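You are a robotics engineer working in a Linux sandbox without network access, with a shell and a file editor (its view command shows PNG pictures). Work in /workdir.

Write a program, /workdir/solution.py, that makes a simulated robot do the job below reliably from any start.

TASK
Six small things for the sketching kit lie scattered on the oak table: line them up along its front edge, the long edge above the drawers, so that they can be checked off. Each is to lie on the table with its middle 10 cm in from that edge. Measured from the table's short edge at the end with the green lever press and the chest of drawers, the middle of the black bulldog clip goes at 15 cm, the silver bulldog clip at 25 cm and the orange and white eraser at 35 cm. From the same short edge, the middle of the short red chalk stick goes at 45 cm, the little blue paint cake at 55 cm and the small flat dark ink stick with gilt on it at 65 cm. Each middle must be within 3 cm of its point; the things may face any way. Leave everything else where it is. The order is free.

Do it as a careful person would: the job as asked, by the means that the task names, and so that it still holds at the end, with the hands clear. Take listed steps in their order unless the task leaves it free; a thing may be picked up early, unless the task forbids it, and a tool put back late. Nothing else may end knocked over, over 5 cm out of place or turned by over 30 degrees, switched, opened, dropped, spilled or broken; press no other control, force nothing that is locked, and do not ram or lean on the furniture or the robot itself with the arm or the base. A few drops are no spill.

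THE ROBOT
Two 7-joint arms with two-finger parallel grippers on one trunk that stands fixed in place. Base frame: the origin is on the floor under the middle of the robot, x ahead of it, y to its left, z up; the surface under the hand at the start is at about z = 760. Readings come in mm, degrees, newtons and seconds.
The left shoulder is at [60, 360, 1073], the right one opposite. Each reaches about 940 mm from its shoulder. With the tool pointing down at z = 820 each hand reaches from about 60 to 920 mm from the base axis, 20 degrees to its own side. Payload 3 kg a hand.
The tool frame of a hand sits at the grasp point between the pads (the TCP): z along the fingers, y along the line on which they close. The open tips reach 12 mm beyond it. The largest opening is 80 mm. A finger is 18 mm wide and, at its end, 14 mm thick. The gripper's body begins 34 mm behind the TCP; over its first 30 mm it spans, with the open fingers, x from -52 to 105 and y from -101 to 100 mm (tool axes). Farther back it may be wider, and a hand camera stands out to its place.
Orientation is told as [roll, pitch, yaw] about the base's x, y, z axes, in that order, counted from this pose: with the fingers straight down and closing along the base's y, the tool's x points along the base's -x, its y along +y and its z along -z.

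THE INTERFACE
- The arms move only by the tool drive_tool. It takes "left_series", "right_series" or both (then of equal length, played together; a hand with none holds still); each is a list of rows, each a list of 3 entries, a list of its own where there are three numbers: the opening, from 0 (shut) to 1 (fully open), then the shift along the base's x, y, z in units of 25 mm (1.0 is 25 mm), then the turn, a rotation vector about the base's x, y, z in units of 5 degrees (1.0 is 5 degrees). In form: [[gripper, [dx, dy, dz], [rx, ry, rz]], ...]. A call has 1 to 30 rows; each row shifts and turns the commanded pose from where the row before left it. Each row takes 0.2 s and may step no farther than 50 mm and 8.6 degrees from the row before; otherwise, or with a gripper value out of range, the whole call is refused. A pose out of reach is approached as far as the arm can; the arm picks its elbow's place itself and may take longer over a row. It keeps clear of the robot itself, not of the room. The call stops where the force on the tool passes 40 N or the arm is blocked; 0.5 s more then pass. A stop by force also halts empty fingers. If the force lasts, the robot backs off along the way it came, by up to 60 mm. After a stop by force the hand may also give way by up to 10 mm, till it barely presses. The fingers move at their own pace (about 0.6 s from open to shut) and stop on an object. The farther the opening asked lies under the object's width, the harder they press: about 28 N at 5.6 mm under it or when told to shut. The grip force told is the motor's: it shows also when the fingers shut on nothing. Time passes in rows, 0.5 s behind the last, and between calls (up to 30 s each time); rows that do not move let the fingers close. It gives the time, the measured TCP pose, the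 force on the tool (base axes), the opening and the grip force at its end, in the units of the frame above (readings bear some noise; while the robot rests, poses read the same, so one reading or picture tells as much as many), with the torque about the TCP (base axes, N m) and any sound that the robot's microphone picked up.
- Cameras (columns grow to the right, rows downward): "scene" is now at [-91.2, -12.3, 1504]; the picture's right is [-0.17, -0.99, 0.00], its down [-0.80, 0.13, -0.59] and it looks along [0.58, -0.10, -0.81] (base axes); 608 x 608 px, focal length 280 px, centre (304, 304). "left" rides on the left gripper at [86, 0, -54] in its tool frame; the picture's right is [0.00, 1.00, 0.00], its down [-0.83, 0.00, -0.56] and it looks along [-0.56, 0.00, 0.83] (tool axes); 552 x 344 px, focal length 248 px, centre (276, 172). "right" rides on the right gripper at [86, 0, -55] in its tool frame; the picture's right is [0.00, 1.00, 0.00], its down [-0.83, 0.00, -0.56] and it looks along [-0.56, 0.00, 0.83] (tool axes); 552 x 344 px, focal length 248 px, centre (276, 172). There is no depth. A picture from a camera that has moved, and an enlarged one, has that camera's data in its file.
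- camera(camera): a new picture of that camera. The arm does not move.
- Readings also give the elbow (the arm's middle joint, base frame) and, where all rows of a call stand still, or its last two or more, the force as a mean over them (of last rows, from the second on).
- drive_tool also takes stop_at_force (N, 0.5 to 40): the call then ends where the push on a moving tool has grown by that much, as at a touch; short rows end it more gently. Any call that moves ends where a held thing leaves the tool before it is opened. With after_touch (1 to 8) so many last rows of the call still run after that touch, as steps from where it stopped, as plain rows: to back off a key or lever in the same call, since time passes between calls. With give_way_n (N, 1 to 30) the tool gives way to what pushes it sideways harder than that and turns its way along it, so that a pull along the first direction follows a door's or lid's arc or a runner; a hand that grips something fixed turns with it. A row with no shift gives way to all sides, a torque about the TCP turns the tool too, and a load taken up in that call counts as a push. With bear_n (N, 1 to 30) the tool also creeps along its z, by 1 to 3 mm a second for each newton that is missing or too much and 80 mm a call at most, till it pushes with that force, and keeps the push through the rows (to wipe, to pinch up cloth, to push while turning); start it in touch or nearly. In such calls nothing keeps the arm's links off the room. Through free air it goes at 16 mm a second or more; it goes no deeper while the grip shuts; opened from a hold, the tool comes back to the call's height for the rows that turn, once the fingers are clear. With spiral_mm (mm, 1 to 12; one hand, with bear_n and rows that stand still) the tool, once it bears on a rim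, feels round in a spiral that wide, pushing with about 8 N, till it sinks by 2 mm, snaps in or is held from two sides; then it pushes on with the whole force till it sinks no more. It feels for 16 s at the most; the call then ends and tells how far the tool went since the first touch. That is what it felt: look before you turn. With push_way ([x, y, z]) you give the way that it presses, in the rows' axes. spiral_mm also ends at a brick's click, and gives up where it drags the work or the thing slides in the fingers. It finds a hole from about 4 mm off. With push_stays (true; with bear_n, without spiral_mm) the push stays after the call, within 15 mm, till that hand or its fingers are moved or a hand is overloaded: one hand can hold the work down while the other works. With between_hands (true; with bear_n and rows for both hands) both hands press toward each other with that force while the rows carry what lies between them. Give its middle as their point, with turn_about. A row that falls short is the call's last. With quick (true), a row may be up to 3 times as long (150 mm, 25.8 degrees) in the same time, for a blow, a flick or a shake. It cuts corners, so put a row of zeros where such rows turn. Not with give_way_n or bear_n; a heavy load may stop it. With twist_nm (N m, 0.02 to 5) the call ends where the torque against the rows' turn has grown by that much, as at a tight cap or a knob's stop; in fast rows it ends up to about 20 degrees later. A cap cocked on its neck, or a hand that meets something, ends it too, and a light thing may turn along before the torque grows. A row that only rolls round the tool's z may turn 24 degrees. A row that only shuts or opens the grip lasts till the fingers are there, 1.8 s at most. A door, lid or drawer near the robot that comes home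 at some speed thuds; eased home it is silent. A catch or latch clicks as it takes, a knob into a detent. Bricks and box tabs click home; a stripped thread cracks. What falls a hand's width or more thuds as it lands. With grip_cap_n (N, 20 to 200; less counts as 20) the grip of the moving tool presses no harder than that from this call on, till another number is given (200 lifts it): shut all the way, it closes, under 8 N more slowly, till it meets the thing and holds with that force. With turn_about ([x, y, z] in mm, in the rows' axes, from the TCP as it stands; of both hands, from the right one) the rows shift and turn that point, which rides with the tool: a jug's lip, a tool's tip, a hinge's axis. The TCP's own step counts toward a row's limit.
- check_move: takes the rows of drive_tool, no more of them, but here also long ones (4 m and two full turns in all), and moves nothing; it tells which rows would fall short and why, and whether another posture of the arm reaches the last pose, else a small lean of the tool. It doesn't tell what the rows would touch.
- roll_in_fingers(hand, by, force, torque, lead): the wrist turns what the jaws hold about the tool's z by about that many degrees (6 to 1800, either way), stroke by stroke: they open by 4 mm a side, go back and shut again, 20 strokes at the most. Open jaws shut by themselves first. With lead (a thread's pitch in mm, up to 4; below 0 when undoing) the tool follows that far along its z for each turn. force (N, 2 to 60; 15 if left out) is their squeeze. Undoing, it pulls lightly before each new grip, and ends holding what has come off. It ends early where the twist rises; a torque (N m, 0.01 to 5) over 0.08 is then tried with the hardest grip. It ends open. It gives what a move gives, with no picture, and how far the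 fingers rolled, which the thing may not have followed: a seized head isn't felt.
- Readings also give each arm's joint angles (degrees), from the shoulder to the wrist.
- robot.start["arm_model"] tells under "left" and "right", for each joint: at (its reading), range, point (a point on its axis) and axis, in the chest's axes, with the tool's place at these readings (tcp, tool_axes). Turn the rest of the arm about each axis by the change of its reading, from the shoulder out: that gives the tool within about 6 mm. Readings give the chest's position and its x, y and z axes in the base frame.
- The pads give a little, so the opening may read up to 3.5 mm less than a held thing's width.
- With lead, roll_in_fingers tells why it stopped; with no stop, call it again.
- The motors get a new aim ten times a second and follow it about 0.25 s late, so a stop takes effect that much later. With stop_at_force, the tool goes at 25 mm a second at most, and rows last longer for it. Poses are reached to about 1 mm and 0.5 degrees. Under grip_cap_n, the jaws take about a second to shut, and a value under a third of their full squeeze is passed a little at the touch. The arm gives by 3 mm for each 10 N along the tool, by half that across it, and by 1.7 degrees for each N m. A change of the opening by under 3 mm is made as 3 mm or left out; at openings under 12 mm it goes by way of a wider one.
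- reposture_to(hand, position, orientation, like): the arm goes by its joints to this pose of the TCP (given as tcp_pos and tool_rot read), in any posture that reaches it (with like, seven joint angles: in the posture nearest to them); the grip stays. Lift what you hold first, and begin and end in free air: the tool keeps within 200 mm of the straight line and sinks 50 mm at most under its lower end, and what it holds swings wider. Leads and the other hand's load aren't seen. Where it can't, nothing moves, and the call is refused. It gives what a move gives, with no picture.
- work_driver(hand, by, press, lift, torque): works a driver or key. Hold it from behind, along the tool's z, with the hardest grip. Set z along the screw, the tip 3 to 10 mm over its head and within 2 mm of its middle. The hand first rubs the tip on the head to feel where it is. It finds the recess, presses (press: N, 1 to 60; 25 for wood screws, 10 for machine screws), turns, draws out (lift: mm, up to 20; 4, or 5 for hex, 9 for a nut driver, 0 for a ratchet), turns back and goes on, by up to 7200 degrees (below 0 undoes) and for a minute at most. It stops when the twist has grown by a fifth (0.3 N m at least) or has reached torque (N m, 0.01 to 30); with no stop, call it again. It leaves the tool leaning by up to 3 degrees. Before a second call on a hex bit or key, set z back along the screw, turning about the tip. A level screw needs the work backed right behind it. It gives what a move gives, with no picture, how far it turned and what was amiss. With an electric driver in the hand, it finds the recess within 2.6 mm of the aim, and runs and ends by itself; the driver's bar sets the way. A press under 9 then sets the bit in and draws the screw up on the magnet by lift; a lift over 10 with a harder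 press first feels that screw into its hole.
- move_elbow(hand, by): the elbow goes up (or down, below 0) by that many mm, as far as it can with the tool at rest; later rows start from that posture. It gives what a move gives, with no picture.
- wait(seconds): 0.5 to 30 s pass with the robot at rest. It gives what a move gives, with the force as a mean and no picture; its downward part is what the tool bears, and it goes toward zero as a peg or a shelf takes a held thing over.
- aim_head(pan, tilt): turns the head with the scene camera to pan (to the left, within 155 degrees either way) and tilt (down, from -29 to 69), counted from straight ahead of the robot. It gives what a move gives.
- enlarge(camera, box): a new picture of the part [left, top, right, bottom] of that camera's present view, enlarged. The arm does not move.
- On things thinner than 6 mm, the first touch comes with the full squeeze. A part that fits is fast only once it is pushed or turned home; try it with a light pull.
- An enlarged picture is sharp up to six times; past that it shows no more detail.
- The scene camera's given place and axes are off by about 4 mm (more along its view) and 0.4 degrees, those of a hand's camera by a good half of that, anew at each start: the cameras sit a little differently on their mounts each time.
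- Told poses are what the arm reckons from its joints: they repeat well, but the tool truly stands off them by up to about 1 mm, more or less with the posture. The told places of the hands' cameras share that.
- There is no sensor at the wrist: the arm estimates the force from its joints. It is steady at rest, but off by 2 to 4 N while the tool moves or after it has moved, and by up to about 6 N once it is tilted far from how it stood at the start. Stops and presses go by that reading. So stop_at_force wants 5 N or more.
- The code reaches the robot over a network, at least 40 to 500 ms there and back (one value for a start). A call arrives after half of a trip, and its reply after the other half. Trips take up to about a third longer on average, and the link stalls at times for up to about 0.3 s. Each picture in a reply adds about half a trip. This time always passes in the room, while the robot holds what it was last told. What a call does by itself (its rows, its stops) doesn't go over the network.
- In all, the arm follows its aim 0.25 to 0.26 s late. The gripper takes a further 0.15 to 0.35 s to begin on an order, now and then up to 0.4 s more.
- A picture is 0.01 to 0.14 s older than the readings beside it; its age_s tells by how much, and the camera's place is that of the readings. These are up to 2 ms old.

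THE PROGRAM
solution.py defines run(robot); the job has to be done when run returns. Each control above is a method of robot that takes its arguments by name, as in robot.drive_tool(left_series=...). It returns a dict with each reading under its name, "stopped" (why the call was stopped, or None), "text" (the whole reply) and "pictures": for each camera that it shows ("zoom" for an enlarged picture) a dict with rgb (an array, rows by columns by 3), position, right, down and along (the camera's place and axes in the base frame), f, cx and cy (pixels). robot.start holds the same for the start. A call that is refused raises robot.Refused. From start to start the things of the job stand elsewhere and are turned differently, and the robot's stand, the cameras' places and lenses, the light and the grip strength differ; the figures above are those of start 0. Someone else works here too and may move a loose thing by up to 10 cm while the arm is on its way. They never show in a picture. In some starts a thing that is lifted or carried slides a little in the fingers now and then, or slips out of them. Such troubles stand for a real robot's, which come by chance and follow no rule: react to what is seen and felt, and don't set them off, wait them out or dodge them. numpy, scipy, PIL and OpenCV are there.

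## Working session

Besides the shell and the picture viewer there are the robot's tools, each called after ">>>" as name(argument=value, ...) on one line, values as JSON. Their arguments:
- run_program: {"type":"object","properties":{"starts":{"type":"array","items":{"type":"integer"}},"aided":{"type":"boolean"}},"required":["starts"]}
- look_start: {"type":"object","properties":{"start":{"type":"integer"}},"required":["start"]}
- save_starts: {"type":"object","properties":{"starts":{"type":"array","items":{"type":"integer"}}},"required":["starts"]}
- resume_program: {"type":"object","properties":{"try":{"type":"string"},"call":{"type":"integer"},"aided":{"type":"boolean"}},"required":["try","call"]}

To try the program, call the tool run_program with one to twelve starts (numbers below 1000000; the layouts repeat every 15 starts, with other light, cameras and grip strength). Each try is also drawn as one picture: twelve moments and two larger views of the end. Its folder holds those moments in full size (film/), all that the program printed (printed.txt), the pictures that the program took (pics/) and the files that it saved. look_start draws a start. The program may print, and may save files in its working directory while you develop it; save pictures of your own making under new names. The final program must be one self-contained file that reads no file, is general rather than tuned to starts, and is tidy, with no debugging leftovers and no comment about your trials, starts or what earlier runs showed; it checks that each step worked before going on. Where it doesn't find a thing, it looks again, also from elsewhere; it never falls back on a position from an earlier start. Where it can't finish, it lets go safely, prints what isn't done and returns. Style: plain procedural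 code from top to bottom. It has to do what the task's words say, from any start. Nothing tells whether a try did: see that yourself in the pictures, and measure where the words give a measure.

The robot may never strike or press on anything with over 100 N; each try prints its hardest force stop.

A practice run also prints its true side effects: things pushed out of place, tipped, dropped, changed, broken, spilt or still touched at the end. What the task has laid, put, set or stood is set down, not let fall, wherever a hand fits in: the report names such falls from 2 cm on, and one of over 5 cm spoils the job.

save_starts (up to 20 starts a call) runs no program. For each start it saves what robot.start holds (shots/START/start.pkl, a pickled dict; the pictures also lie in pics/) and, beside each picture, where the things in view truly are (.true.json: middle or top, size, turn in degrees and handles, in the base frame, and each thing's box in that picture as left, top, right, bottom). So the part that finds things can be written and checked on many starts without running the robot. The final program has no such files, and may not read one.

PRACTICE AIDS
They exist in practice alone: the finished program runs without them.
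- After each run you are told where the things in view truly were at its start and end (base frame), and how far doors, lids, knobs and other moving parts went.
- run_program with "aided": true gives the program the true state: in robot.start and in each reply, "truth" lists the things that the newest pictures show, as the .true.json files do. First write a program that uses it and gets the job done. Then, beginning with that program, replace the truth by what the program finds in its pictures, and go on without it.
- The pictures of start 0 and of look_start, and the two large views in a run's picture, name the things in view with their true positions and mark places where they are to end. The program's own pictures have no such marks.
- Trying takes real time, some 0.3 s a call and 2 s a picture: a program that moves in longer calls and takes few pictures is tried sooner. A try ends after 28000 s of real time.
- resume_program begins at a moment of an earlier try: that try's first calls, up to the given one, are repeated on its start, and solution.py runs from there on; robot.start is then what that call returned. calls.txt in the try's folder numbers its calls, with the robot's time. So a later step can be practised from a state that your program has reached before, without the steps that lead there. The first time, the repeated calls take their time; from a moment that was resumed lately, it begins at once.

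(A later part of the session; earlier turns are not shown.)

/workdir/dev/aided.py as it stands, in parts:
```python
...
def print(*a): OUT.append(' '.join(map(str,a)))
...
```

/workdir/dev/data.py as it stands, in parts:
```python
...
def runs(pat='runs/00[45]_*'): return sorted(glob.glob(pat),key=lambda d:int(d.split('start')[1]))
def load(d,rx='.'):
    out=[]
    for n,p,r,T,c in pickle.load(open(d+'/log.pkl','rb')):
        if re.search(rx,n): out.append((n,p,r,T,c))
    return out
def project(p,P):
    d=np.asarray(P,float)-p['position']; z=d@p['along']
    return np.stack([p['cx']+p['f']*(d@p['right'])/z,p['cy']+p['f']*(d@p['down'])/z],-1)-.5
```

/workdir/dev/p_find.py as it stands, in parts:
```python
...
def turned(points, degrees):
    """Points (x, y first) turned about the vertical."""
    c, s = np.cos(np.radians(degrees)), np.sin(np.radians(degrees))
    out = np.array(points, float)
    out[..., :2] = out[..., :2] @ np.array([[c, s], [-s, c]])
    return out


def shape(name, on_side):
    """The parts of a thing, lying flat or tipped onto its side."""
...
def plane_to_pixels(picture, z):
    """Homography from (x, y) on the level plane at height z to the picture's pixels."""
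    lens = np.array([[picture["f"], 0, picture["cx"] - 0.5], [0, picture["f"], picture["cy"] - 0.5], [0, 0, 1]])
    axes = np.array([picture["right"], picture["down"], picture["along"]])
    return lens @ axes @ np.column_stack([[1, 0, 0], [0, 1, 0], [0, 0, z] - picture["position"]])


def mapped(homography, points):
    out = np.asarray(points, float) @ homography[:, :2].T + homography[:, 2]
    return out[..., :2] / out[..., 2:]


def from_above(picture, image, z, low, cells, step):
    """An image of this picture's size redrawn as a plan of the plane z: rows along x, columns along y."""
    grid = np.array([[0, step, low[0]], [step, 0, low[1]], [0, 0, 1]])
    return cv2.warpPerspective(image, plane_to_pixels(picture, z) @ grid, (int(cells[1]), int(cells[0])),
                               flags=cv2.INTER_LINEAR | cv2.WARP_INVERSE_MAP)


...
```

```bash
cd /workdir && cat dev/p_find.py && cat dev/t_find.py && cat dev/data.py dev/show.py dev/base.py
```

```text
import cv2
import numpy as np
from scipy import ndimage
from scipy.spatial.transform import Rotation

# ---------------------------------------------------------------- the things

def block(x0, x1, width, top0, top1=None):
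    """Corners of a block that lies on the table; its top slopes from top0 at x0 to top1 at x1."""
    ends = ((x0, top0), (x1, top1 or top0))
    return np.array([(x, y, z) for x, top in ends for y in (-width / 2, width / 2) for z in (0, top)], float)


CLIP = [block(-22, 0, 32, 2, 12), block(0, 22, 20, 12, 22)]

# along: distance of its point from the short edge. parts: convex pieces of its shape, long side along x.
# looks: the colours of each part. mark: the colours that give it away.
# hold: where along x the fingers may take it, best first.
THINGS = {
    "black bulldog clip": dict(along=150, parts=CLIP, looks=[["black", "blued"]] * 2,
                               mark=["black", "blued"], hold=[-8, -5]),
    "silver bulldog clip": dict(along=250, parts=CLIP, looks=[["steel", "dull steel"]] * 2,
                                mark=["steel"], hold=[-8, -5]),
    "eraser": dict(along=350, parts=[block(-31, 8, 22, 12), block(8, 31, 21, 12)], looks=[["orange"], ["white"]],
                   mark=["orange"], hold=[0, -8, 8, -16, 16]),
    "red chalk": dict(along=450, parts=[block(-31, 31, 7.5, 7)], looks=[["red", "pink", "dark red"]],
                      mark=["pink"], hold=[0, -8, 8, -16, 16]),
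    "blue paint cake": dict(along=550, parts=[block(-12, 12, 16, 8)], looks=[["blue"]],
                            mark=["blue"], hold=[0, -4, 4]),
    "ink stick": dict(along=650, parts=[block(-24, 24, 11, 7)], looks=[["gilt", "dull gilt", "soot"]],
                      mark=["gilt"], hold=[0, -6, 6, -12, 12, -18, 18]),
}

# Log RGB to brightness, redness and yellowness, sheared so that shade on the oak changes only the brightness.
TONE = np.array([[0.333, 1.04, 0.133], [0.333, -0.96, 1.133], [0.333, 0.04, -0.867]], np.float32)

# Mean and spread of each colour's tone, counted from that of the oak in the same picture.
COLOURS = {
    "oak": ((-0.1, 0.0, 0.0), (0.4, 0.038, 0.07)),
    "paper": ((0.58, -0.16, -0.08), (0.12, 0.04, 0.06)),
    "black": ((-1.8, -0.32, -1.0), (0.4, 0.17, 0.38)),
    "blued": ((-0.8, -0.37, -0.9), (0.35, 0.08, 0.2)),
    "steel": ((0.2, -0.19, -0.19), (0.33, 0.045, 0.09)),
    "dull steel": ((-0.45, -0.23, -0.36), (0.33, 0.05, 0.1)),
    "orange": ((-0.25, 0.33, 0.8), (0.33, 0.08, 0.3)),
    "white": ((0.45, -0.17, -0.12), (0.3, 0.05, 0.1)),
    "red": ((-0.42, 0.42, -0.18), (0.25, 0.12, 0.1)),
    "pink": ((0.12, 0.09, -0.21), (0.25, 0.09, 0.06)),
    "dark red": ((-0.55, 0.22, -0.4), (0.45, 0.14, 0.15)),
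    "blue": ((-0.37, -0.83, -1.13), (0.33, 0.28, 0.24)),
    "gilt": ((-0.1, -0.06, 0.19), (0.2, 0.03, 0.08)),
    "dull gilt": ((-0.38, -0.125, -0.12), (0.22, 0.035, 0.2)),
    "soot": ((-1.1, -0.19, -0.45), (0.42, 0.09, 0.45)),
}


def turned(points, degrees):
    """Points (x, y first) turned about the vertical."""
    c, s = np.cos(np.radians(degrees)), np.sin(np.radians(degrees))
    out = np.array(points, float)
    out[..., :2] = out[..., :2] @ np.array([[c, s], [-s, c]])
    return out


def shape(name, on_side):
    """The parts of a thing, lying flat or tipped onto its side."""
    parts = THINGS[name]["parts"]
    if not on_side:
        return parts
    top = np.vstack(parts).max(0)
    return [part[:, [0, 2, 1]] + [0, -top[2] / 2, top[1]] for part in parts]


def plane_to_pixels(picture, z):
    """Homography from (x, y) on the level plane at height z to the picture's pixels."""
    lens = np.array([[picture["f"], 0, picture["cx"] - 0.5], [0, picture["f"], picture["cy"] - 0.5], [0, 0, 1]])
    axes = np.array([picture["right"], picture["down"], picture["along"]])
    return lens @ axes @ np.column_stack([[1, 0, 0], [0, 1, 0], [0, 0, z] - picture["position"]])


def mapped(homography, points):
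    out = np.asarray(points, float) @ homography[:, :2].T + homography[:, 2]
    return out[..., :2] / out[..., 2:]


def from_above(picture, image, z, low, cells, step):
    """An image of this picture's size redrawn as a plan of the plane z: rows along x, columns along y."""
    grid = np.array([[0, step, low[0]], [step, 0, low[1]], [0, 0, 1]])
    return cv2.warpPerspective(image, plane_to_pixels(picture, z) @ grid, (int(cells[1]), int(cells[0])),
                               flags=cv2.INTER_LINEAR | cv2.WARP_INVERSE_MAP)


def colour_maps(picture):
    """For each colour, how well each pixel fits it."""
    logs = np.log(cv2.GaussianBlur(picture["rgb"].astype(np.float32), (0, 0), 0.8) + 12)
    tone = logs @ TONE
    samples = tone[picture["seen"] & (logs[..., 0] - logs[..., 2] > 0.15)][::7]
    oak = np.median(samples, 0)
    for _ in range(5):
        oak = np.average(samples, 0, np.exp(-0.5 * (((samples - oak) / COLOURS["oak"][1]) ** 2).sum(1)))
    tone -= oak
    maps = {colour: np.exp(-0.5 * (((tone - np.float32(mean)) / np.float32(spread)) ** 2).sum(2))
            for colour, (mean, spread) in COLOURS.items()}
    # Paper has the colour of bright steel, but comes in sheets much larger than a clip.
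    _, labels, stats, _ = cv2.connectedComponentsWithStats((maps["paper"] > 0.1).astype(np.uint8))
    mm_per_pixel = (picture["position"][2] - 760) / -picture["along"][2] / picture["f"]
    sheets = (labels > 0) & (stats[labels, cv2.CC_STAT_AREA] * mm_per_pixel ** 2 > 2500)
    maps["steel"] *= ~ndimage.binary_dilation(sheets, iterations=3)
    return maps


def evidence(maps, colours):
    """How surely each pixel shows one of these colours rather than oak or something else."""
    fit = np.max([maps[colour] for colour in colours], 0)
    return fit / (fit + maps["oak"] + 0.03)


def fit_outline(picture, signs, parts, z, middle, yaws, reach, step):
    """The best match of a shape's outline near middle: (score, x, y, yaw)."""
    half = int((np.abs(np.vstack(parts)).max() + 22) / step)
    margin = half + int(reach / step)
    low, cells = middle - margin * step, (2 * margin + 1,) * 2
    plans = [from_above(picture, sign, z, low, cells, step) for sign in signs]
    eye = picture["position"] - [*middle, z]
    band = cv2.getStructuringElement(cv2.MORPH_ELLIPSE, (2 * int(4 / step) + 1,) * 2)
    best = (-1.0, *middle, 0.0)
    for yaw in yaws:
        masks = []
        for part in parts:
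            corners = turned(part, yaw)
            shadow = eye[:2] + (corners[:, :2] - eye[:2]) * (eye[2] / (eye[2] - corners[:, 2:]))
            hull = cv2.convexHull(np.round((shadow[:, ::-1] / step + half) * 16).astype(np.int32))
            masks.append(cv2.fillConvexPoly(np.zeros((2 * half + 1,) * 2, np.float32), hull, 1, shift=4))
        whole = np.max(masks, 0)
        rings = [cv2.dilate(mask, band) * (1 - whole) for mask in masks]
        area, around = np.sum(masks), np.sum(rings)
        score = sum(cv2.matchTemplate(plan, mask / area - ring / around, cv2.TM_CCORR)
                    for plan, mask, ring in zip(plans, masks, rings))
        at = np.unravel_index(score.argmax(), score.shape)
        best = max(best, (float(score[at]), *(low + (np.array(at) + half) * step), yaw))
    return best


def find(picture, maps, name, z, near=None, within=0):
    """Sightings of a thing in a picture, best first."""
    signs = [(evidence(maps, colours) - 0.4) * picture["seen"] for colours in THINGS[name]["looks"]]
    mark = evidence(maps, THINGS[name]["mark"]) * picture["seen"]
    low, cells = (np.array([200, -700]), (450, 700)) if near is None else (near - within - 40, (within + 40,) * 2)
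    plan = from_above(picture, mark, z + 6, low, cells, 2)
    blobs = cv2.GaussianBlur(plan, (0, 0), 3) - cv2.GaussianBlur(plan, (0, 0), 12)
    peaks = np.argwhere((blobs == ndimage.maximum_filter(blobs, 15)) & (blobs > 0.04))
    sightings = []
    for peak in sorted(peaks, key=lambda p: -blobs[tuple(p)])[:10]:
        parts = shape(name, False)
        score, x, y, yaw = fit_outline(picture, signs, parts, z, low + 2.0 * peak, range(0, 360, 10), 28, 1.5)
        if score > 0.25:
            score, x, y, yaw = fit_outline(picture, signs, parts, z, np.array([x, y]), yaw + np.arange(-9, 10, 1.5), 4, 0.5)
            spine = turned(np.outer(np.linspace(-0.9, 0.9, 40), [np.vstack(parts)[:, 0].max(), 0]), yaw) + [x, y]
            share = ndimage.map_coordinates(plan, ((spine - low) / 2).T, order=1).mean()
            sightings.append(dict(score=score * min(1, share / 0.2), at=np.array([x, y]), yaw=yaw, share=share))
    return sorted(sightings, key=lambda s: -s["score"])
import sys,time; sys.path.insert(0,'dev')
from data import *
from p_find import *
NAME=dict(zip(['black','silver','eraser','chalk','cake','ink'],THINGS))
def prep(n,p,r,c):
    H,W=p['rgb'].shape[:2]
    U=np.stack(np.meshgrid(np.arange(W),np.arange(H)),-1); Hm=np.linalg.inv(plane_to_pixels(p,760)); xy=mapped(Hm,U)
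    m=((xy[...,0]>c[0]-15)&(xy[...,1]>c[1]-15)&(xy[...,0]<c[0]+620)&(xy[...,1]<c[1]+1000)).astype(np.uint8)
    if H<400:
        h=min(('left','right'),key=lambda h:np.linalg.norm(p['position']-r[h+'_tcp_pos']))
        R=Rot.from_euler('xyz',r[h+'_tool_rot'],degrees=True)
        for s in (-1,1):
            o=r[h+'_opening']/2
            for pts in ([(x,s*(o+y),z) for x in(-11,11) for y in(-2,17) for z in(-14,7)],[(x,s*(o+y+dy),z) for x in(-13,13) for y in(4,17) for dy,z in((0,5),(12,25),(12,40))]):
                P=R.apply(pts)+r[h+'_tcp_pos']; cv2.fillConvexPoly(m,cv2.convexHull(project(p,P).round().astype(np.int32)),0)
    p['table']=p['seen']=m>0; return p
if __name__=='__main__':
  res={k:[] for k in NAME}; fp={k:[] for k in NAME}; t0=time.time()
  for d in runs()[int(sys.argv[2])::int(sys.argv[3])]:
    L=load(d)
    full=[e for e in L if len(e[3])==6][0]
    for n,p,r,T,c in L:
        if not re.search(sys.argv[1],n): continue
        if len(T)<6 or n.startswith('sv'): T=full[3]; c=full[4]
        prep(n,p,r,c)
        if p['table'].mean()<.1: continue
        maps=colour_maps(p)
        for k in NAME:
            if n[0].isdigit() and n.split('_')[1]!=k: continue
            s=find(p,maps,NAME[k],760); P=T[k][0]
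            Q=Rot.from_euler('z',T[k][1],degrees=True).apply(np.vstack(THINGS[NAME[k]]['parts']))+[*P[:2],760]; uv=project(p,Q).round().astype(int); H,W=p['table'].shape
            vis=not(n.endswith('putz') and d.endswith('start3') and n=='6_ink_putz') and (uv>=0).all() and (uv[:,0]<W).all() and (uv[:,1]<H).all() and p['table'][uv[:,1],uv[:,0]].all()
            good=[x for x in s if np.linalg.norm(x['at']-P[:2])<(25 if 'scene' in n else 12)]
            if vis:
                g=good[0] if good else dict(score=0,at=P[:2],yaw=T[k][1]); per=360 if k in('black','silver','eraser') else 180
                res[k].append((g['score'],*(g['at']-P[:2]),(g['yaw']-T[k][1]+per/2)%per-per/2,d[-2:]+n))
            for x in s:
                if np.linalg.norm(x['at']-P[:2])>40: fp[k].append((round(float(x['score']),2),(x['at']-c).round().astype(int).tolist(),d[-2:]+n))
  np.set_printoptions(precision=2,suppress=True,linewidth=200)
  for k,v in res.items():
    A=np.array([x[:4] for x in v]); print(k,len(v),'score',np.percentile(A[:,0],[0,5,50,100]),'err',np.percentile(abs(A[:,1:]),90,axis=0),abs(A[:,1:]).max(0),[(round(float(x[0]),2),x[4]) for x in sorted(v)[:2]])
    print('     FP',sorted(fp[k])[::-1][:3])
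  print(time.time()-t0)
import pickle,glob,re,numpy as np,cv2
from scipy.spatial.transform import Rotation as Rot
def runs(pat='runs/00[45]_*'): return sorted(glob.glob(pat),key=lambda d:int(d.split('start')[1]))
def load(d,rx='.'):
    out=[]
    for n,p,r,T,c in pickle.load(open(d+'/log.pkl','rb')):
        if re.search(rx,n): out.append((n,p,r,T,c))
    return out
def project(p,P):
    d=np.asarray(P,float)-p['position']; z=d@p['along']
    return np.stack([p['cx']+p['f']*(d@p['right'])/z,p['cy']+p['f']*(d@p['down'])/z],-1)-.5
import sys,pickle,re,cv2,numpy as np
# show.py run regex cols scale
L=pickle.load(open(sys.argv[1]+'/log.pkl','rb')); cols=int(sys.argv[3]); sc=float(sys.argv[4]) if len(sys.argv)>4 else 1
ims=[(e[0],e[1]['rgb']) for e in L if re.search(sys.argv[2],e[0])]
ims=[(n,cv2.resize(np.ascontiguousarray(i[::-1,::-1] if i.shape[0]<400 else i),None,fx=sc,fy=sc,interpolation=cv2.INTER_AREA)) for n,i in ims]
h=max(i.shape[0] for n,i in ims); w=max(i.shape[1] for n,i in ims); R=(len(ims)+cols-1)//cols
M=np.zeros((R*h,cols*w,3),np.uint8)
for k,(n,i) in enumerate(ims):
    y,x=k//cols*h,k%cols*w; M[y:y+i.shape[0],x:x+i.shape[1]]=i; cv2.putText(M,n,(x+3,y+14),0,.5,(255,255,0),1)
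cv2.imwrite('view/t.png',M[...,::-1])
import numpy as np, cv2, pickle
from scipy.spatial.transform import Rotation as Rot
R0=np.diag([-1.,1.,-1.])
S={}
LOG=[]
def note(r):
    S['r']=r; return r
def rot(rpy): return Rot.from_euler('xyz',rpy,degrees=True)
def pose(h): return np.array(S['r'][h+'_tcp_pos'],float), rot(S['r'][h+'_tool_rot'])
def rows_to(h,p,rpy,g,step=40,astep=7):
    p0,r0=pose(h); d=np.array(p,float)-p0; w=(rot(rpy)*r0.inv()).as_rotvec(degrees=True)
    n=int(max(1,np.ceil(np.linalg.norm(d)/step),np.ceil(np.linalg.norm(w)/astep)))
    return [[g,(d/n/25).tolist(),(w/n/5).tolist()] for _ in range(n)]
def go(robot,h,p,rpy,g=1.0,**k):
    r=note(robot.drive_tool(**{h+'_series':rows_to(h,p,rpy,g)},**k))
    print('go',h,p,rpy,'->',r[h+'_tcp_pos'],r[h+'_tool_rot'],r['stopped'],r[h+'_wrist_force'],r[h+'_opening'],list(r['pictures']),r['t'])
    return r
def keep(name,pic):
    LOG.append((name,pic,{k:v for k,v in S['r'].items() if k not in('pictures',)}))
    cv2.imwrite(name+'.png',pic['rgb'][...,::-1])
def dump(): pickle.dump(LOG,open('log.pkl','wb'))
```

```bash
cd /workdir && python3 dev/show.py runs/005_start0 'sv_(right|left)[0-2]$|sv_scene$' 3 1 && python3 - <<'E'
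import pickle
s=pickle.load(open('shots/0/start.pkl','rb'))
print(s.keys()); print(s['text'][:1500])
print({k:(type(v),v if k!='rgb' else v.shape) for k,v in s['pictures']['scene'].items()})
E
```

```text
dict_keys(['stopped', 'text', 't', 'left_tcp_pos', 'left_tool_rot', 'left_wrist_force', 'left_torque', 'left_opening', 'left_grip_force', 'left_joint angles', 'left_elbow', 'right_tcp_pos', 'right_tool_rot', 'right_wrist_force', 'right_torque', 'right_opening', 'right_grip_force', 'right_joint angles', 'right_elbow', 'chest position', 'chest axes', 'head pan, tilt', 'pictures', 'arm_model'])
t: 0.0
left_tcp_pos: [622.6, 293.1, 1046.9]
left_tool_rot: [0.0, 0.0, 0.0]
left_wrist_force: [0.0, 0.0, 0.0]
left_torque: [0.0, 0.0, 0.0]
left_opening: 80.0
left_grip_force: 0.1
left_joint angles: [4.2, 4.5, 2.6, 116.6, -0.2, 58.8, 7.0]
left_elbow: [165.9, 347.9, 1381.9]
right_tcp_pos: [487.5, -242.4, 1052.8]
right_tool_rot: [0.0, -0.1, -0.1]
right_wrist_force: [0.0, 0.0, 0.0]
right_torque: [0.0, 0.0, 0.0]
right_opening: 80.0
right_grip_force: 0.0
right_joint angles: [7.3, -16.9, 7.8, 139.7, 2.7, 57.0, 13.3]
right_elbow: [45.0, -351.1, 1399.1]
chest position: [-0.1, 0.1, 1073.1]
chest axes: [[1.0, -0.0002, 0.0], [0.0002, 1.0, 0.0], [0.0, 0.0, 1.0]]
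head pan, tilt: [-9.6, 54.0]
{'position': (<class 'numpy.ndarray'>, array([ -91.2,  -12.3, 1504. ])), 'right': (<class 'numpy.ndarray'>, array([-0.1666, -0.986 ,  0.    ])), 'down': (<class 'numpy.ndarray'>, array([-0.7974,  0.1347, -0.5883])), 'along': (<class 'numpy.ndarray'>, array([ 0.58  , -0.098 , -0.8087])), 'f': (<class 'float'>, 280.2), 'cx': (<class 'float'>, 304.0), 'cy': (<class 'float'>, 304.0), 'age_s': (<class 'float'>, 0.037), 'rgb': (<class 'numpy.ndarray'>, (608, 608, 3))}
```

View /workdir/view/t.png

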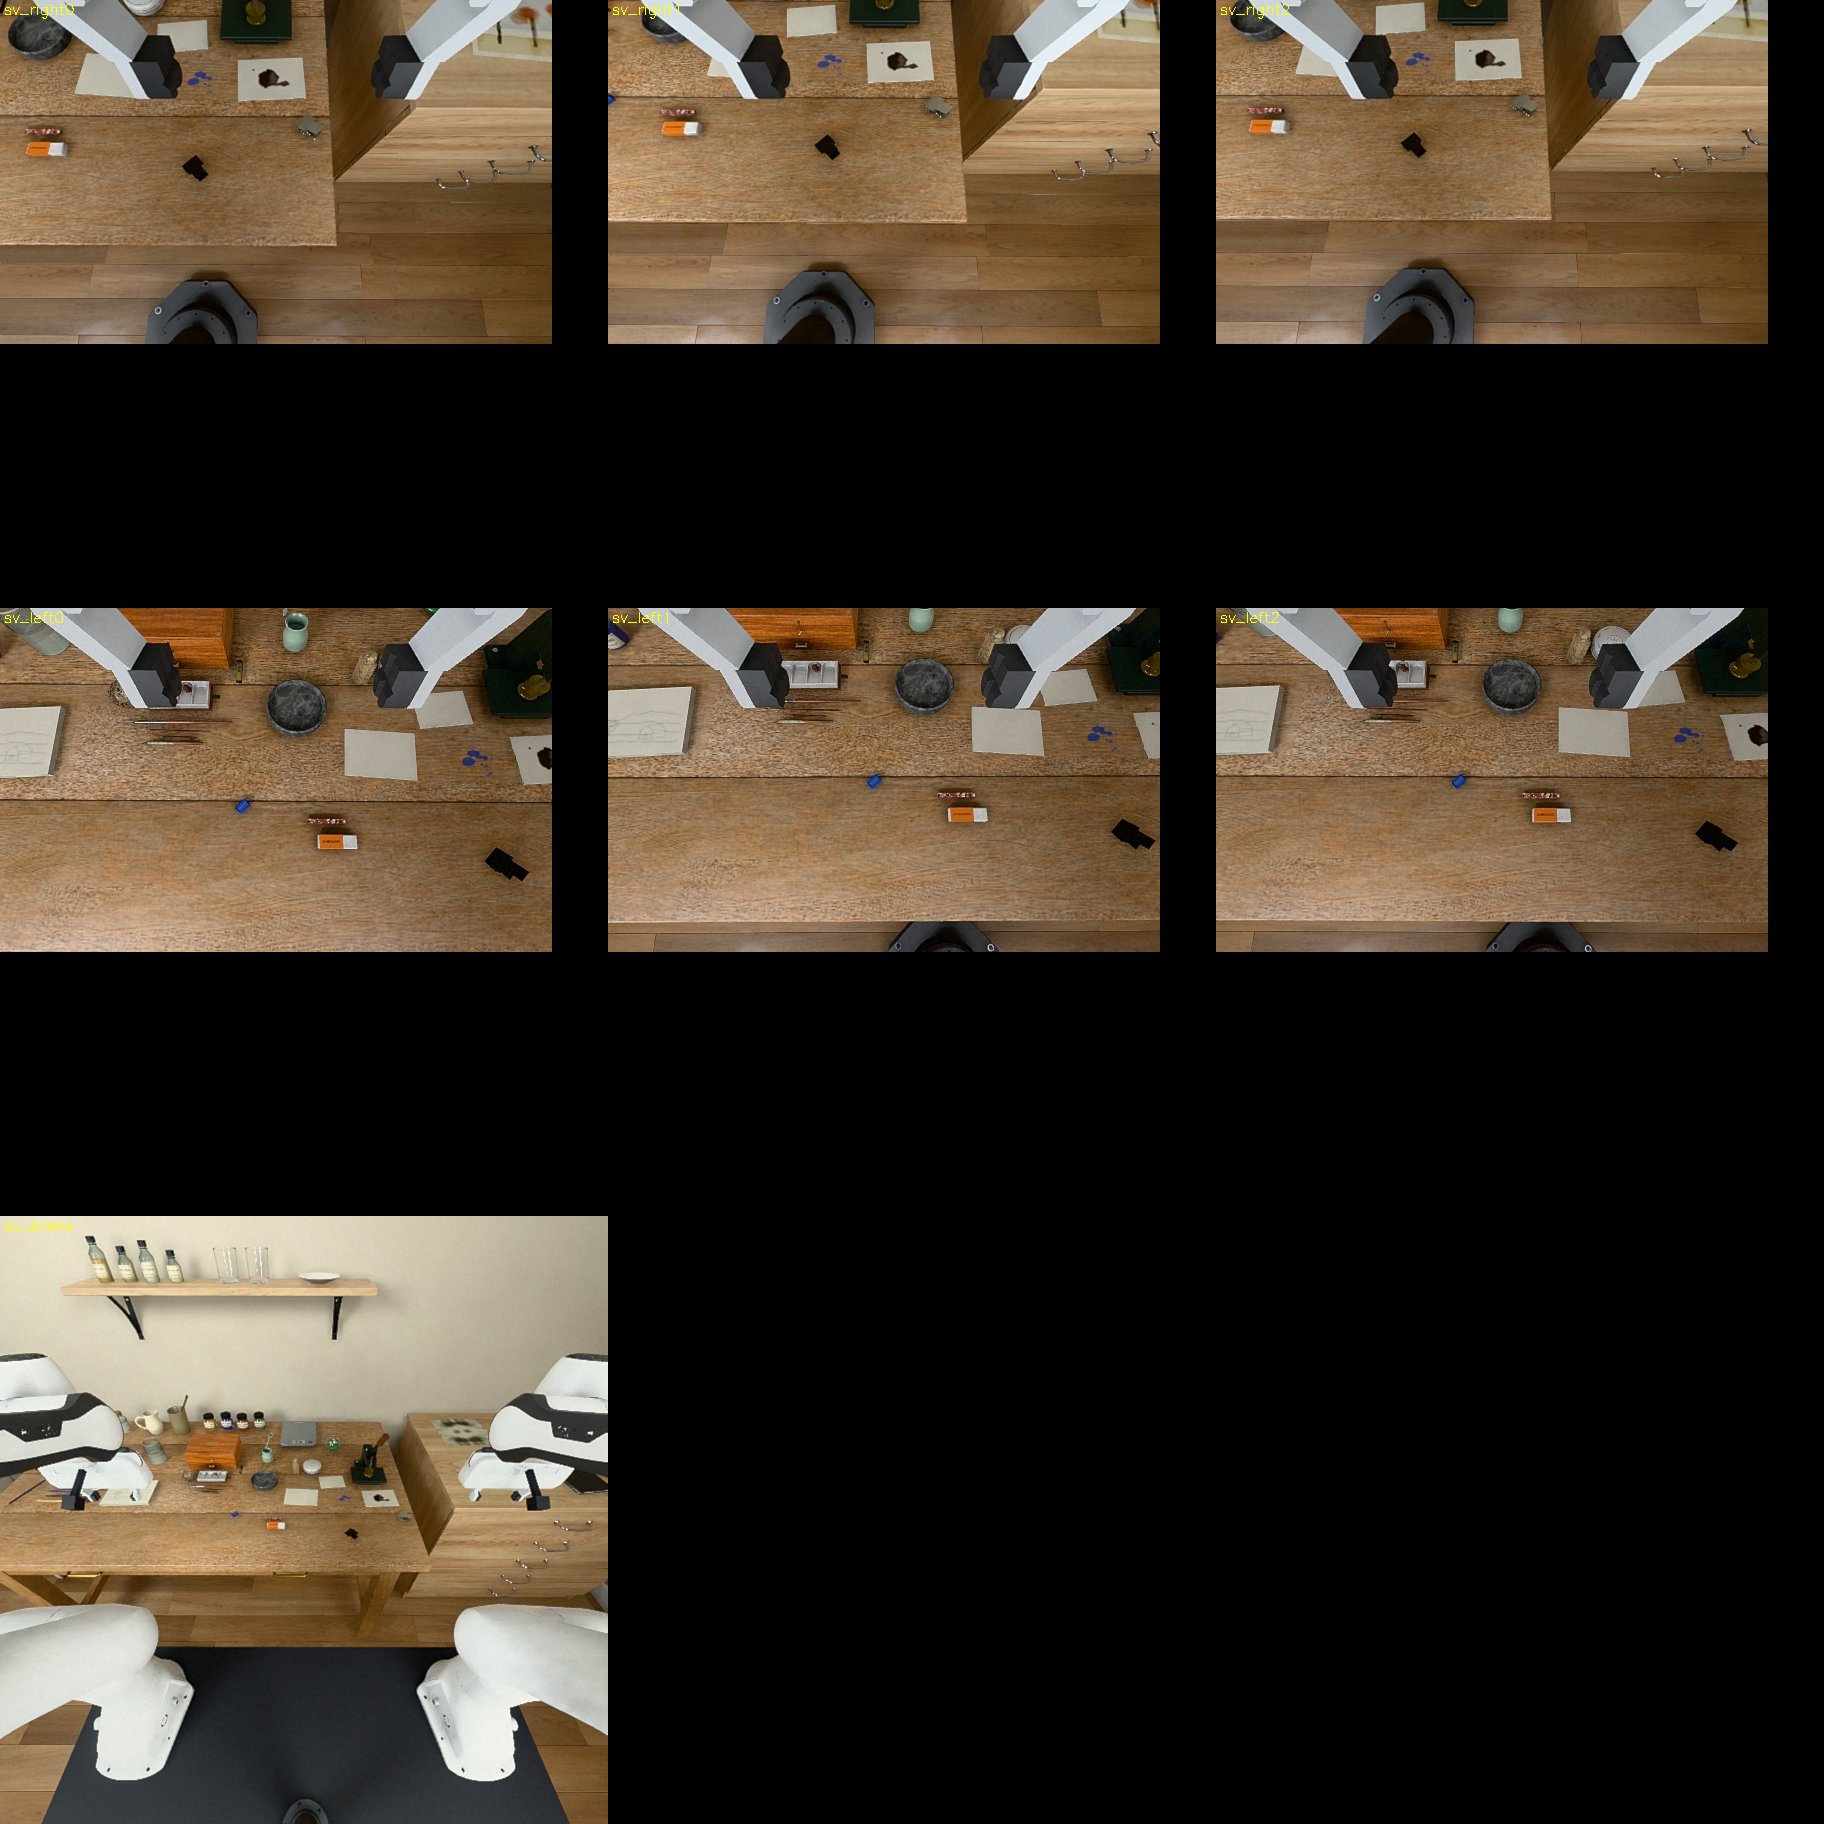

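```bash
cd /workdir && cat > dev/t_tab0.py <<'E'
import sys,time; sys.path.insert(0,'dev')
from data import *
from p_find import *
def fingers(p,r):
    H,W=p['rgb'].shape[:2]; m=np.ones((H,W),np.uint8)
    h=min(('left','right'),key=lambda h:np.linalg.norm(p['position']-r[h+'_tcp_pos']))
    R=Rot.from_euler('xyz',r[h+'_tool_rot'],degrees=True)
    for s in (-1,1):
        o=r[h+'_opening']/2
        for pts in ([(x,s*(o+y),z) for x in(-11,11) for y in(-2,17) for z in(-14,7)],[(x,s*(o+y+dy),z) for x in(-13,13) for y in(4,17) for dy,z in((0,5),(12,25),(12,40))]):
            P=R.apply(pts)+r[h+'_tcp_pos']; cv2.fillConvexPoly(m,cv2.convexHull(project(p,P).round().astype(np.int32)),0)
    p['seen']=m>0; return p
def grain(p):
    g=np.log(p['rgb'].astype(np.float32).mean(2)+12)
    g=cv2.GaussianBlur(g,(0,0),.7)-cv2.GaussianBlur(g,(0,0),2.5)
    return g/np.sqrt(cv2.GaussianBlur(g*g,(0,0),3)+1e-5)*p['seen']
if __name__=='__main__':
  ims=[]
  for d in runs():
    L=load(d); c=L[-1][4]
    V=[fingers(p,r) for n,p,r,T,_ in L if re.search('sv_right[012]$',n)]
    G=[grain(p) for p in V]
    low=np.array([200,-650]); cells=(400,600)
    zs=np.arange(730,791,2.)
    sc=[]
    for z in zs:
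        A=[from_above(p,g,z,low,cells,1) for p,g in zip(V,G)]
        sc.append([(A[0]*A[2]).mean(),(A[1]*A[2]).mean()])
    sc=np.array(sc); zb=zs[sc.argmax(0)]; z=zs[sc.sum(1).argmax()]
    A=[from_above(p,g,z,low,cells,1) for p,g in zip(V,G)]
    ag=cv2.GaussianBlur(np.minimum(cv2.GaussianBlur(A[0]*A[2],(0,0),4),cv2.GaussianBlur(A[1]*A[2],(0,0),4)),(0,0),1)
    print(d,zb,z,c)
    im=np.clip(ag*200+50,0,255).astype(np.uint8); im=cv2.cvtColor(im,cv2.COLOR_GRAY2BGR); cv2.circle(im,tuple((c-low)[::-1].astype(int).tolist()),4,(0,0,255),-1)
    ims.append(im[::-1,::-1])
  ims+= [ims[0]*0]*(-len(ims)%4)
  cv2.imwrite('view/t.png',cv2.resize(np.vstack([np.hstack(ims[i:i+4]) for i in range(0,len(ims),4)]),None,fx=.6,fy=.6,interpolation=cv2.INTER_AREA))
E
python3 dev/t_tab0.py
```

```text
runs/005_start0 [762. 758.] 760.0 [ 405. -400.]
runs/005_start1 [764. 732.] 760.0 [ 355. -350.]
runs/004_start2 [758. 758.] 758.0 [ 405. -450.]
runs/005_start3 [762. 752.] 760.0 [ 355. -450.]
runs/005_start4 [758. 750.] 758.0 [ 355. -450.]
runs/005_start5 [762. 760.] 760.0 [ 355. -450.]
runs/005_start6 [760. 750.] 756.0 [ 405. -450.]
runs/005_start7 [752. 754.] 752.0 [ 405. -450.]
runs/005_start8 [766. 762.] 764.0 [ 355. -450.]
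runs/005_start9 [764. 756.] 762.0 [ 305. -500.]
runs/005_start10 [764. 754.] 762.0 [ 305. -400.]
runs/005_start11 [760. 758.] 760.0 [ 305. -450.]
runs/005_start12 [758. 756.] 756.0 [ 305. -450.]
```

View /workdir/view/t.png

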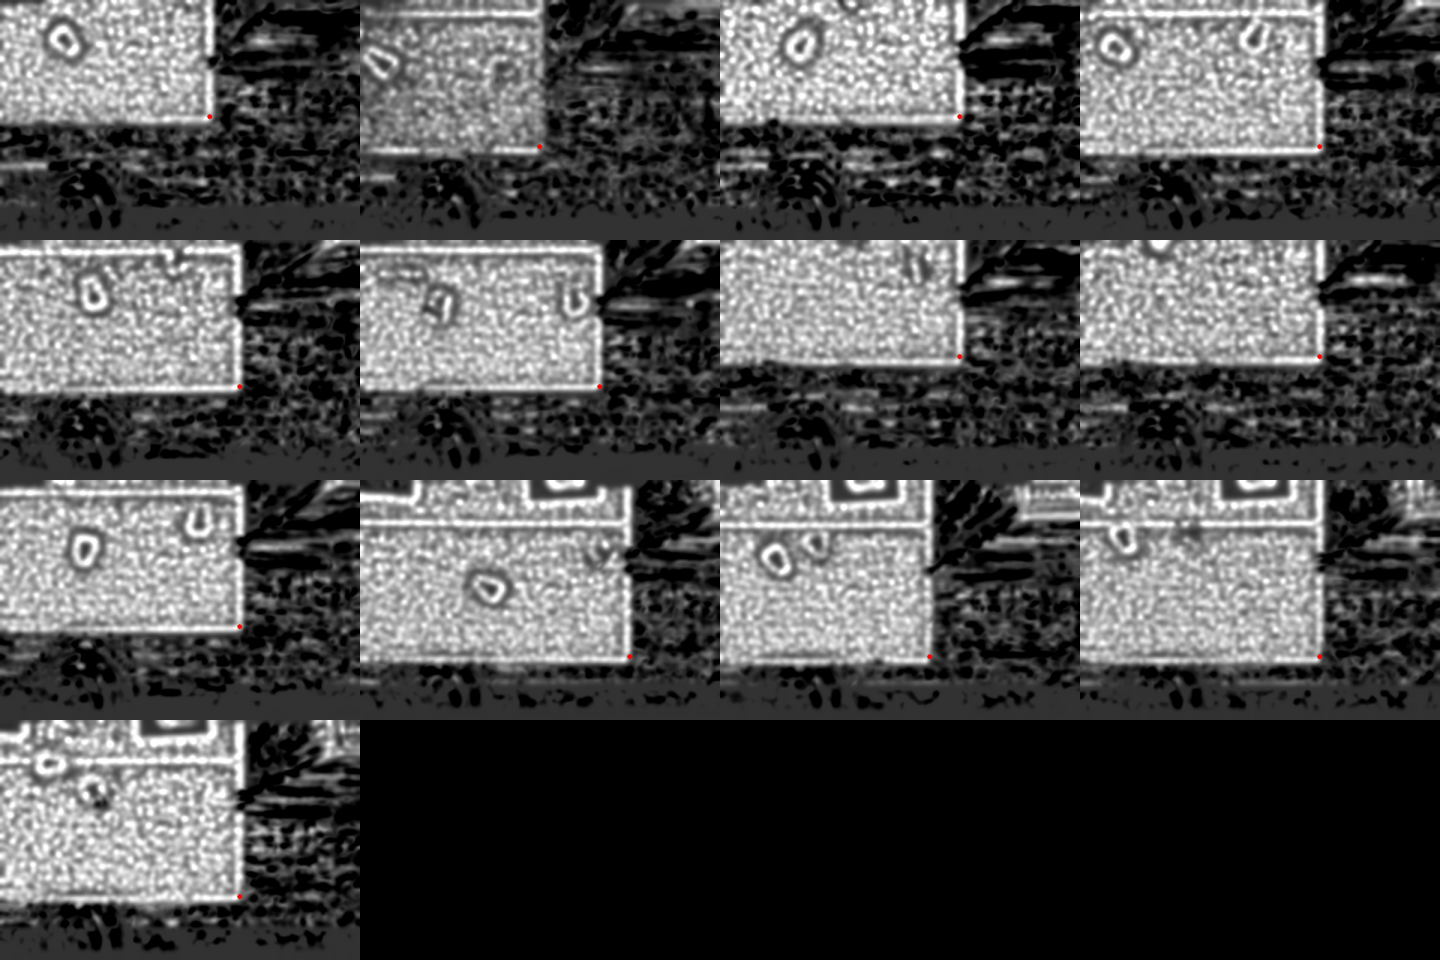

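```bash
cd /workdir && cat > dev/p_table.py <<'E'
from p_find import *

def grain(picture):
    """The fine texture of a picture, evened out in contrast."""
    grey = np.log(picture["rgb"].astype(np.float32).mean(2) + 12)
    fine = cv2.GaussianBlur(grey, (0, 0), 0.7) - cv2.GaussianBlur(grey, (0, 0), 2.5)
    return fine / np.sqrt(cv2.GaussianBlur(fine * fine, (0, 0), 3) + 1e-5) * picture["seen"]


def along_line(plan, low, origin, yaw, ins, alongs):
    """Values of a 1 mm plan on a grid that starts at origin and is turned by yaw."""
    grid = turned(np.stack(np.meshgrid(ins, alongs, indexing="ij"), -1), yaw) + origin - low
    return ndimage.map_coordinates(plan, grid.transpose(2, 0, 1), order=1)


def table_corner(pictures, z):
    """The table's front right corner and its turn, or None if these pictures don't show it.

    Floor and chest are wooden too, but only the table top looks alike from all places
    when the pictures are redrawn on its plane.
    """
    low, cells = pictures[0]["position"][:2] - 450, (900, 900)
    first, *others = [from_above(p, grain(p), z, low, cells, 1) for p in pictures]
    alike = np.min([cv2.GaussianBlur(first * other, (0, 0), 4) for other in others], 0)
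    alike = np.clip(alike, 0, 0.5)
    middle, span = low + 450, np.arange(-400, 400, 2.0)
    stencil = np.zeros((120, 200), np.float32)
    stencil[20:, 20:] = 1 / (100 * 180)
    stencil[:20] = -0.5 / (20 * 200)
    stencil[20:, :20] = -0.5 / (100 * 20)
    stencil[20:, 20:] = 0
    stencil[20:40, 20:] = 0.5 / (20 * 180)
    stencil[40:, 20:40] = 0.5 / (80 * 20)
    best = (0.0, 0, 0, 0)
    for yaw in range(-15, 16):
        score = cv2.matchTemplate(along_line(alike, low, middle, yaw, span, span), stencil, cv2.TM_CCORR)
        at = np.unravel_index(score.argmax(), score.shape)
        best = max(best, (float(score[at]), *(middle + turned(span[np.array(at) + 20], yaw)), yaw))
    score, corner, yaw = best[0], np.array(best[1:3]), best[3]
    coarse = corner, yaw
    plan = np.mean([from_above(p, np.log(p["rgb"].astype(np.float32).mean(2) + 12), z, low, cells, 1) for p in pictures], 0)
    near = np.arange(-12, 22.0)
    steps = []
    for turn in yaw + np.arange(-2, 2.1, 0.2):
        front = np.abs(np.diff(along_line(plan, low, corner, turn, near, np.arange(20, 400.0)), axis=0).mean(1))
        side = np.abs(np.diff(along_line(plan, low, corner, turn, np.arange(20, 200.0), near), axis=1)).mean(0)
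        steps.append((front.max() + side.max() / 2, turn, near[front.argmax()] + 0.5, near[side.argmax()] + 0.5))
    _, yaw, *shift = max(steps)
    return corner + turned(shift, yaw), yaw, score, coarse
E
cat > dev/t_tab.py <<'E'
import sys,time; sys.path.insert(0,'dev')
from t_tab0 import fingers
from data import *
from p_table import *
for d in runs():
  L=load(d); c=L[-1][4]
  for tag in ('sv','end'):
    V=[fingers(p,r) for n,p,r,T,_ in L if re.search(tag+'_right[012]$',n)][::-1]
    t=time.time(); k,yaw,s,(k0,y0)=table_corner(V,760)
    print(d[-7:],tag,(k-c).round(1),round(yaw,1),round(s,2),(k0-c).round(1),y0,'far',(k+turned([100,650],yaw)-c-[100,650]).round(1),round(time.time()-t,1))
  V=[fingers(p,r) for n,p,r,T,_ in L if re.search('sv_left[012]$',n)][::-1]
  print('    no corner:',round(table_corner(V,760)[2],2))
E
python3 dev/t_tab.py
```

```text
_start0 sv [-5.9 -0.3] -0.0 0.4 [-11.4  -6.8] 0 far [-5.9 -0.3] 0.8
_start0 end [-6.6 -0. ] -0.2 0.42 [-10.2  -5.5] -1 far [-4.4 -0.4] 0.7
    no corner: 0.25
_start1 sv [-6.7  0.6] -0.0 0.32 [-10.2  -5.9] 0 far [-6.7  0.6] 0.8
_start1 end [-7.2  0.2] -0.0 0.36 [-11.7  -6.3] 0 far [-7.2  0.2] 0.8
    no corner: 0.24
_start2 sv [-5.4 -0.6] 0.2 0.37 [-13.9  -5.2] -1 far [-7.7 -0.3] 0.6
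_start2 end [-5.2 -0.3] -0.0 0.37 [-13.7  -5.8] -1 far [-5.2 -0.3] 0.5
    no corner: 0.27
_start3 sv [-7.7 -0.4] 0.2 0.38 [-13.2  -6.9] 0 far [-10.  -0.] 0.8
_start3 end [-7.6  0.1] -0.0 0.37 [-13.1  -6.4] 0 far [-7.6  0.1] 0.8
    no corner: 0.25
_start4 sv [-3.   2.6] 0.6 0.38 [-8.4 -4. ] 1 far [-9.8  3.6] 0.8
_start4 end [-3.4  3.8] 0.4 0.35 [-10.9  -1.8] 0 far [-8.   4.4] 0.8
    no corner: 0.27
_start5 sv [-2.1  1.4] -0.0 0.38 [-6.6 -3.1] 0 far [-2.1  1.4] 0.9
_start5 end [-2.3  2.3] -0.0 0.37 [-6.8 -3.2] 0 far [-2.3  2.3] 0.8
    no corner: 0.26
_start6 sv [-10.1   0.5] -0.0 0.39 [-15.6  -3. ] -1 far [-10.1   0.5] 0.7
_start6 end [-11.4   2.1] -0.4 0.39 [-17.9  -1.4] -2 far [-6.9  1.3] 0.8
    no corner: 0.25
_start7 sv [-8.2  1.7] 0.2 0.37 [-13.7  -2.9] -1 far [-10.5   2. ] 0.8
_start7 end [-7.9  2.1] -0.0 0.38 [-13.4  -5.4] 0 far [-7.9  2.1] 0.7
    no corner: 0.24
_start8 sv [-4.7 -2. ] -0.0 0.39 [-10.2  -8.5] 0 far [-4.7 -2. ] 0.8
_start8 end [-4.2 -1.3] -0.0 0.37 [-9.7 -6.8] 0 far [-4.2 -1.3] 0.8
    no corner: 0.27
_start9 sv [-5.6  2.8] -0.0 0.39 [-12.1  -2.7] 0 far [-5.6  2.8] 0.6
_start9 end [-5.3  3. ] -0.0 0.4 [-10.8  -2.5] 0 far [-5.3  3. ] 0.7
    no corner: 0.25
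start10 sv [-8.6  1.1] -0.0 0.41 [-14.1  -4.4] 0 far [-8.6  1.1] 0.6
start10 end [-8.5  1.2] -0.0 0.42 [-14.   -4.3] 0 far [-8.5  1.2] 0.8
    no corner: 0.25
start11 sv [-6.8  0. ] -0.0 0.4 [-11.3  -6.5] 0 far [-6.8  0. ] 0.8
start11 end [-7.3 -0.9] -0.0 0.4 [-12.8  -6.4] 0 far [-7.3 -0.9] 0.8
    no corner: 0.25
start12 sv [-3.1  1.7] 0.2 0.37 [-8.6 -4.8] 0 far [-5.4  2.1] 0.8
start12 end [-4.   2.1] -0.0 0.39 [-10.5  -4.4] 0 far [-4.   2.1] 0.8
    no corner: 0.25
```

```bash
cd /workdir && ls shots/0 shots/0/pics start0/pics; python3 - <<'E'
import json,glob
for f in glob.glob('shots/0/**/*scene*.true.json',recursive=True)+glob.glob('start0/pics/*scene*.true.json'):
    t=json.load(open(f)); 
    if isinstance(t,dict): print(t.keys()); 
    for x in (t['things'] if isinstance(t,dict) else t):
        if re:=('table' in x['name'] or 'chest' in x['name'] or 'press' in x['name'] or 'place' in x['name'] or 'goal' in x['name']): print(x)
E
```

```text
shots/0:
pics
start.pkl

shots/0/pics:
000_left.json
000_left.png
000_left.true.json
000_right.json
000_right.png
000_right.true.json
000_scene.json
000_scene.png
000_scene.true.json

start0/pics:
000_left.json
000_left.png
000_right.json
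000_right.png
000_scene.json
000_scene.png
dict_keys(['time_s', 'things'])
{'name': 'oak table front strip', 'top': [525.0, 400.0, 760.0], 'size': [1520.0, 230.0], 'yaw': -90.0}
```

View /workdir/start0/pics/000_right.png

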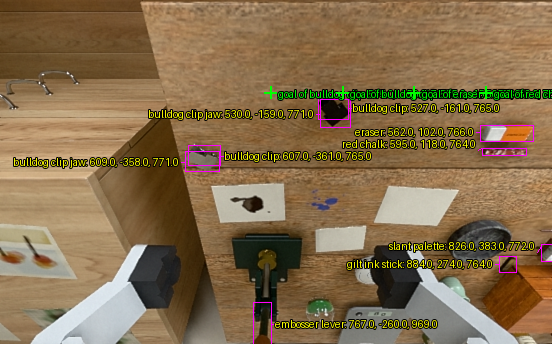

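```bash
cd /workdir && python3 - <<'E'
import json,numpy as np,cv2,sys
sys.path.insert(0,'dev')
from p_find import *
for cam in ('right','left'):
    j=json.load(open(f'start0/pics/000_{cam}.json')); 
    import pickle
    p=pickle.load(open('shots/0/start.pkl','rb'))['pictures'][cam]
    im=cv2.imread(f'start0/pics/000_{cam}.png').astype(int)
    g=((im[...,1]>240)&(im[...,0]<30)&(im[...,2]<30)).astype(np.float32)
    k=np.zeros((13,13),np.float32); k[6,:]=1;k[:,6]=1
    s=cv2.filter2D(g,-1,k); pts=np.argwhere(s>=24)
    Hi=np.linalg.inv(plane_to_pixels(p,760))
    print(cam,[mapped(Hi,q[::-1]).round(1).tolist() for q in pts])
    pl=from_above(p,p['rgb'].astype(np.float32).mean(2),760,np.array([380,-300 if cam=='right' else 200]),(50,200),1)
    print(pl.mean(1).round()[10:35])
E
```

```text
right [[503.9, -250.1], [503.9, -248.7], [504.2, -149.6], [504.2, -148.3], [504.4, -50.6], [504.4, -49.2], [504.7, 49.9], [504.7, 51.3], [505.3, -250.1], [505.6, -149.4], [505.8, -50.2], [506.1, 50.6]]
[  0.   0.   0.   0.   0.   0.   0.   0.  33.  86. 100. 121. 130. 123.
 117. 115. 113. 113. 113. 113. 111. 110. 110. 111. 111.]
left []
[0. 0. 0. 0. 0. 0. 0. 0. 0. 0. 0. 0. 0. 0. 0. 0. 0. 0. 0. 0. 0. 0. 0. 0.
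 0.]
```

```bash
cd /workdir && python3 dev/show.py runs/005_start6 'hov0$|ink_st[03]$|ink_hovz' 3 1
```

```text
(no output)
```

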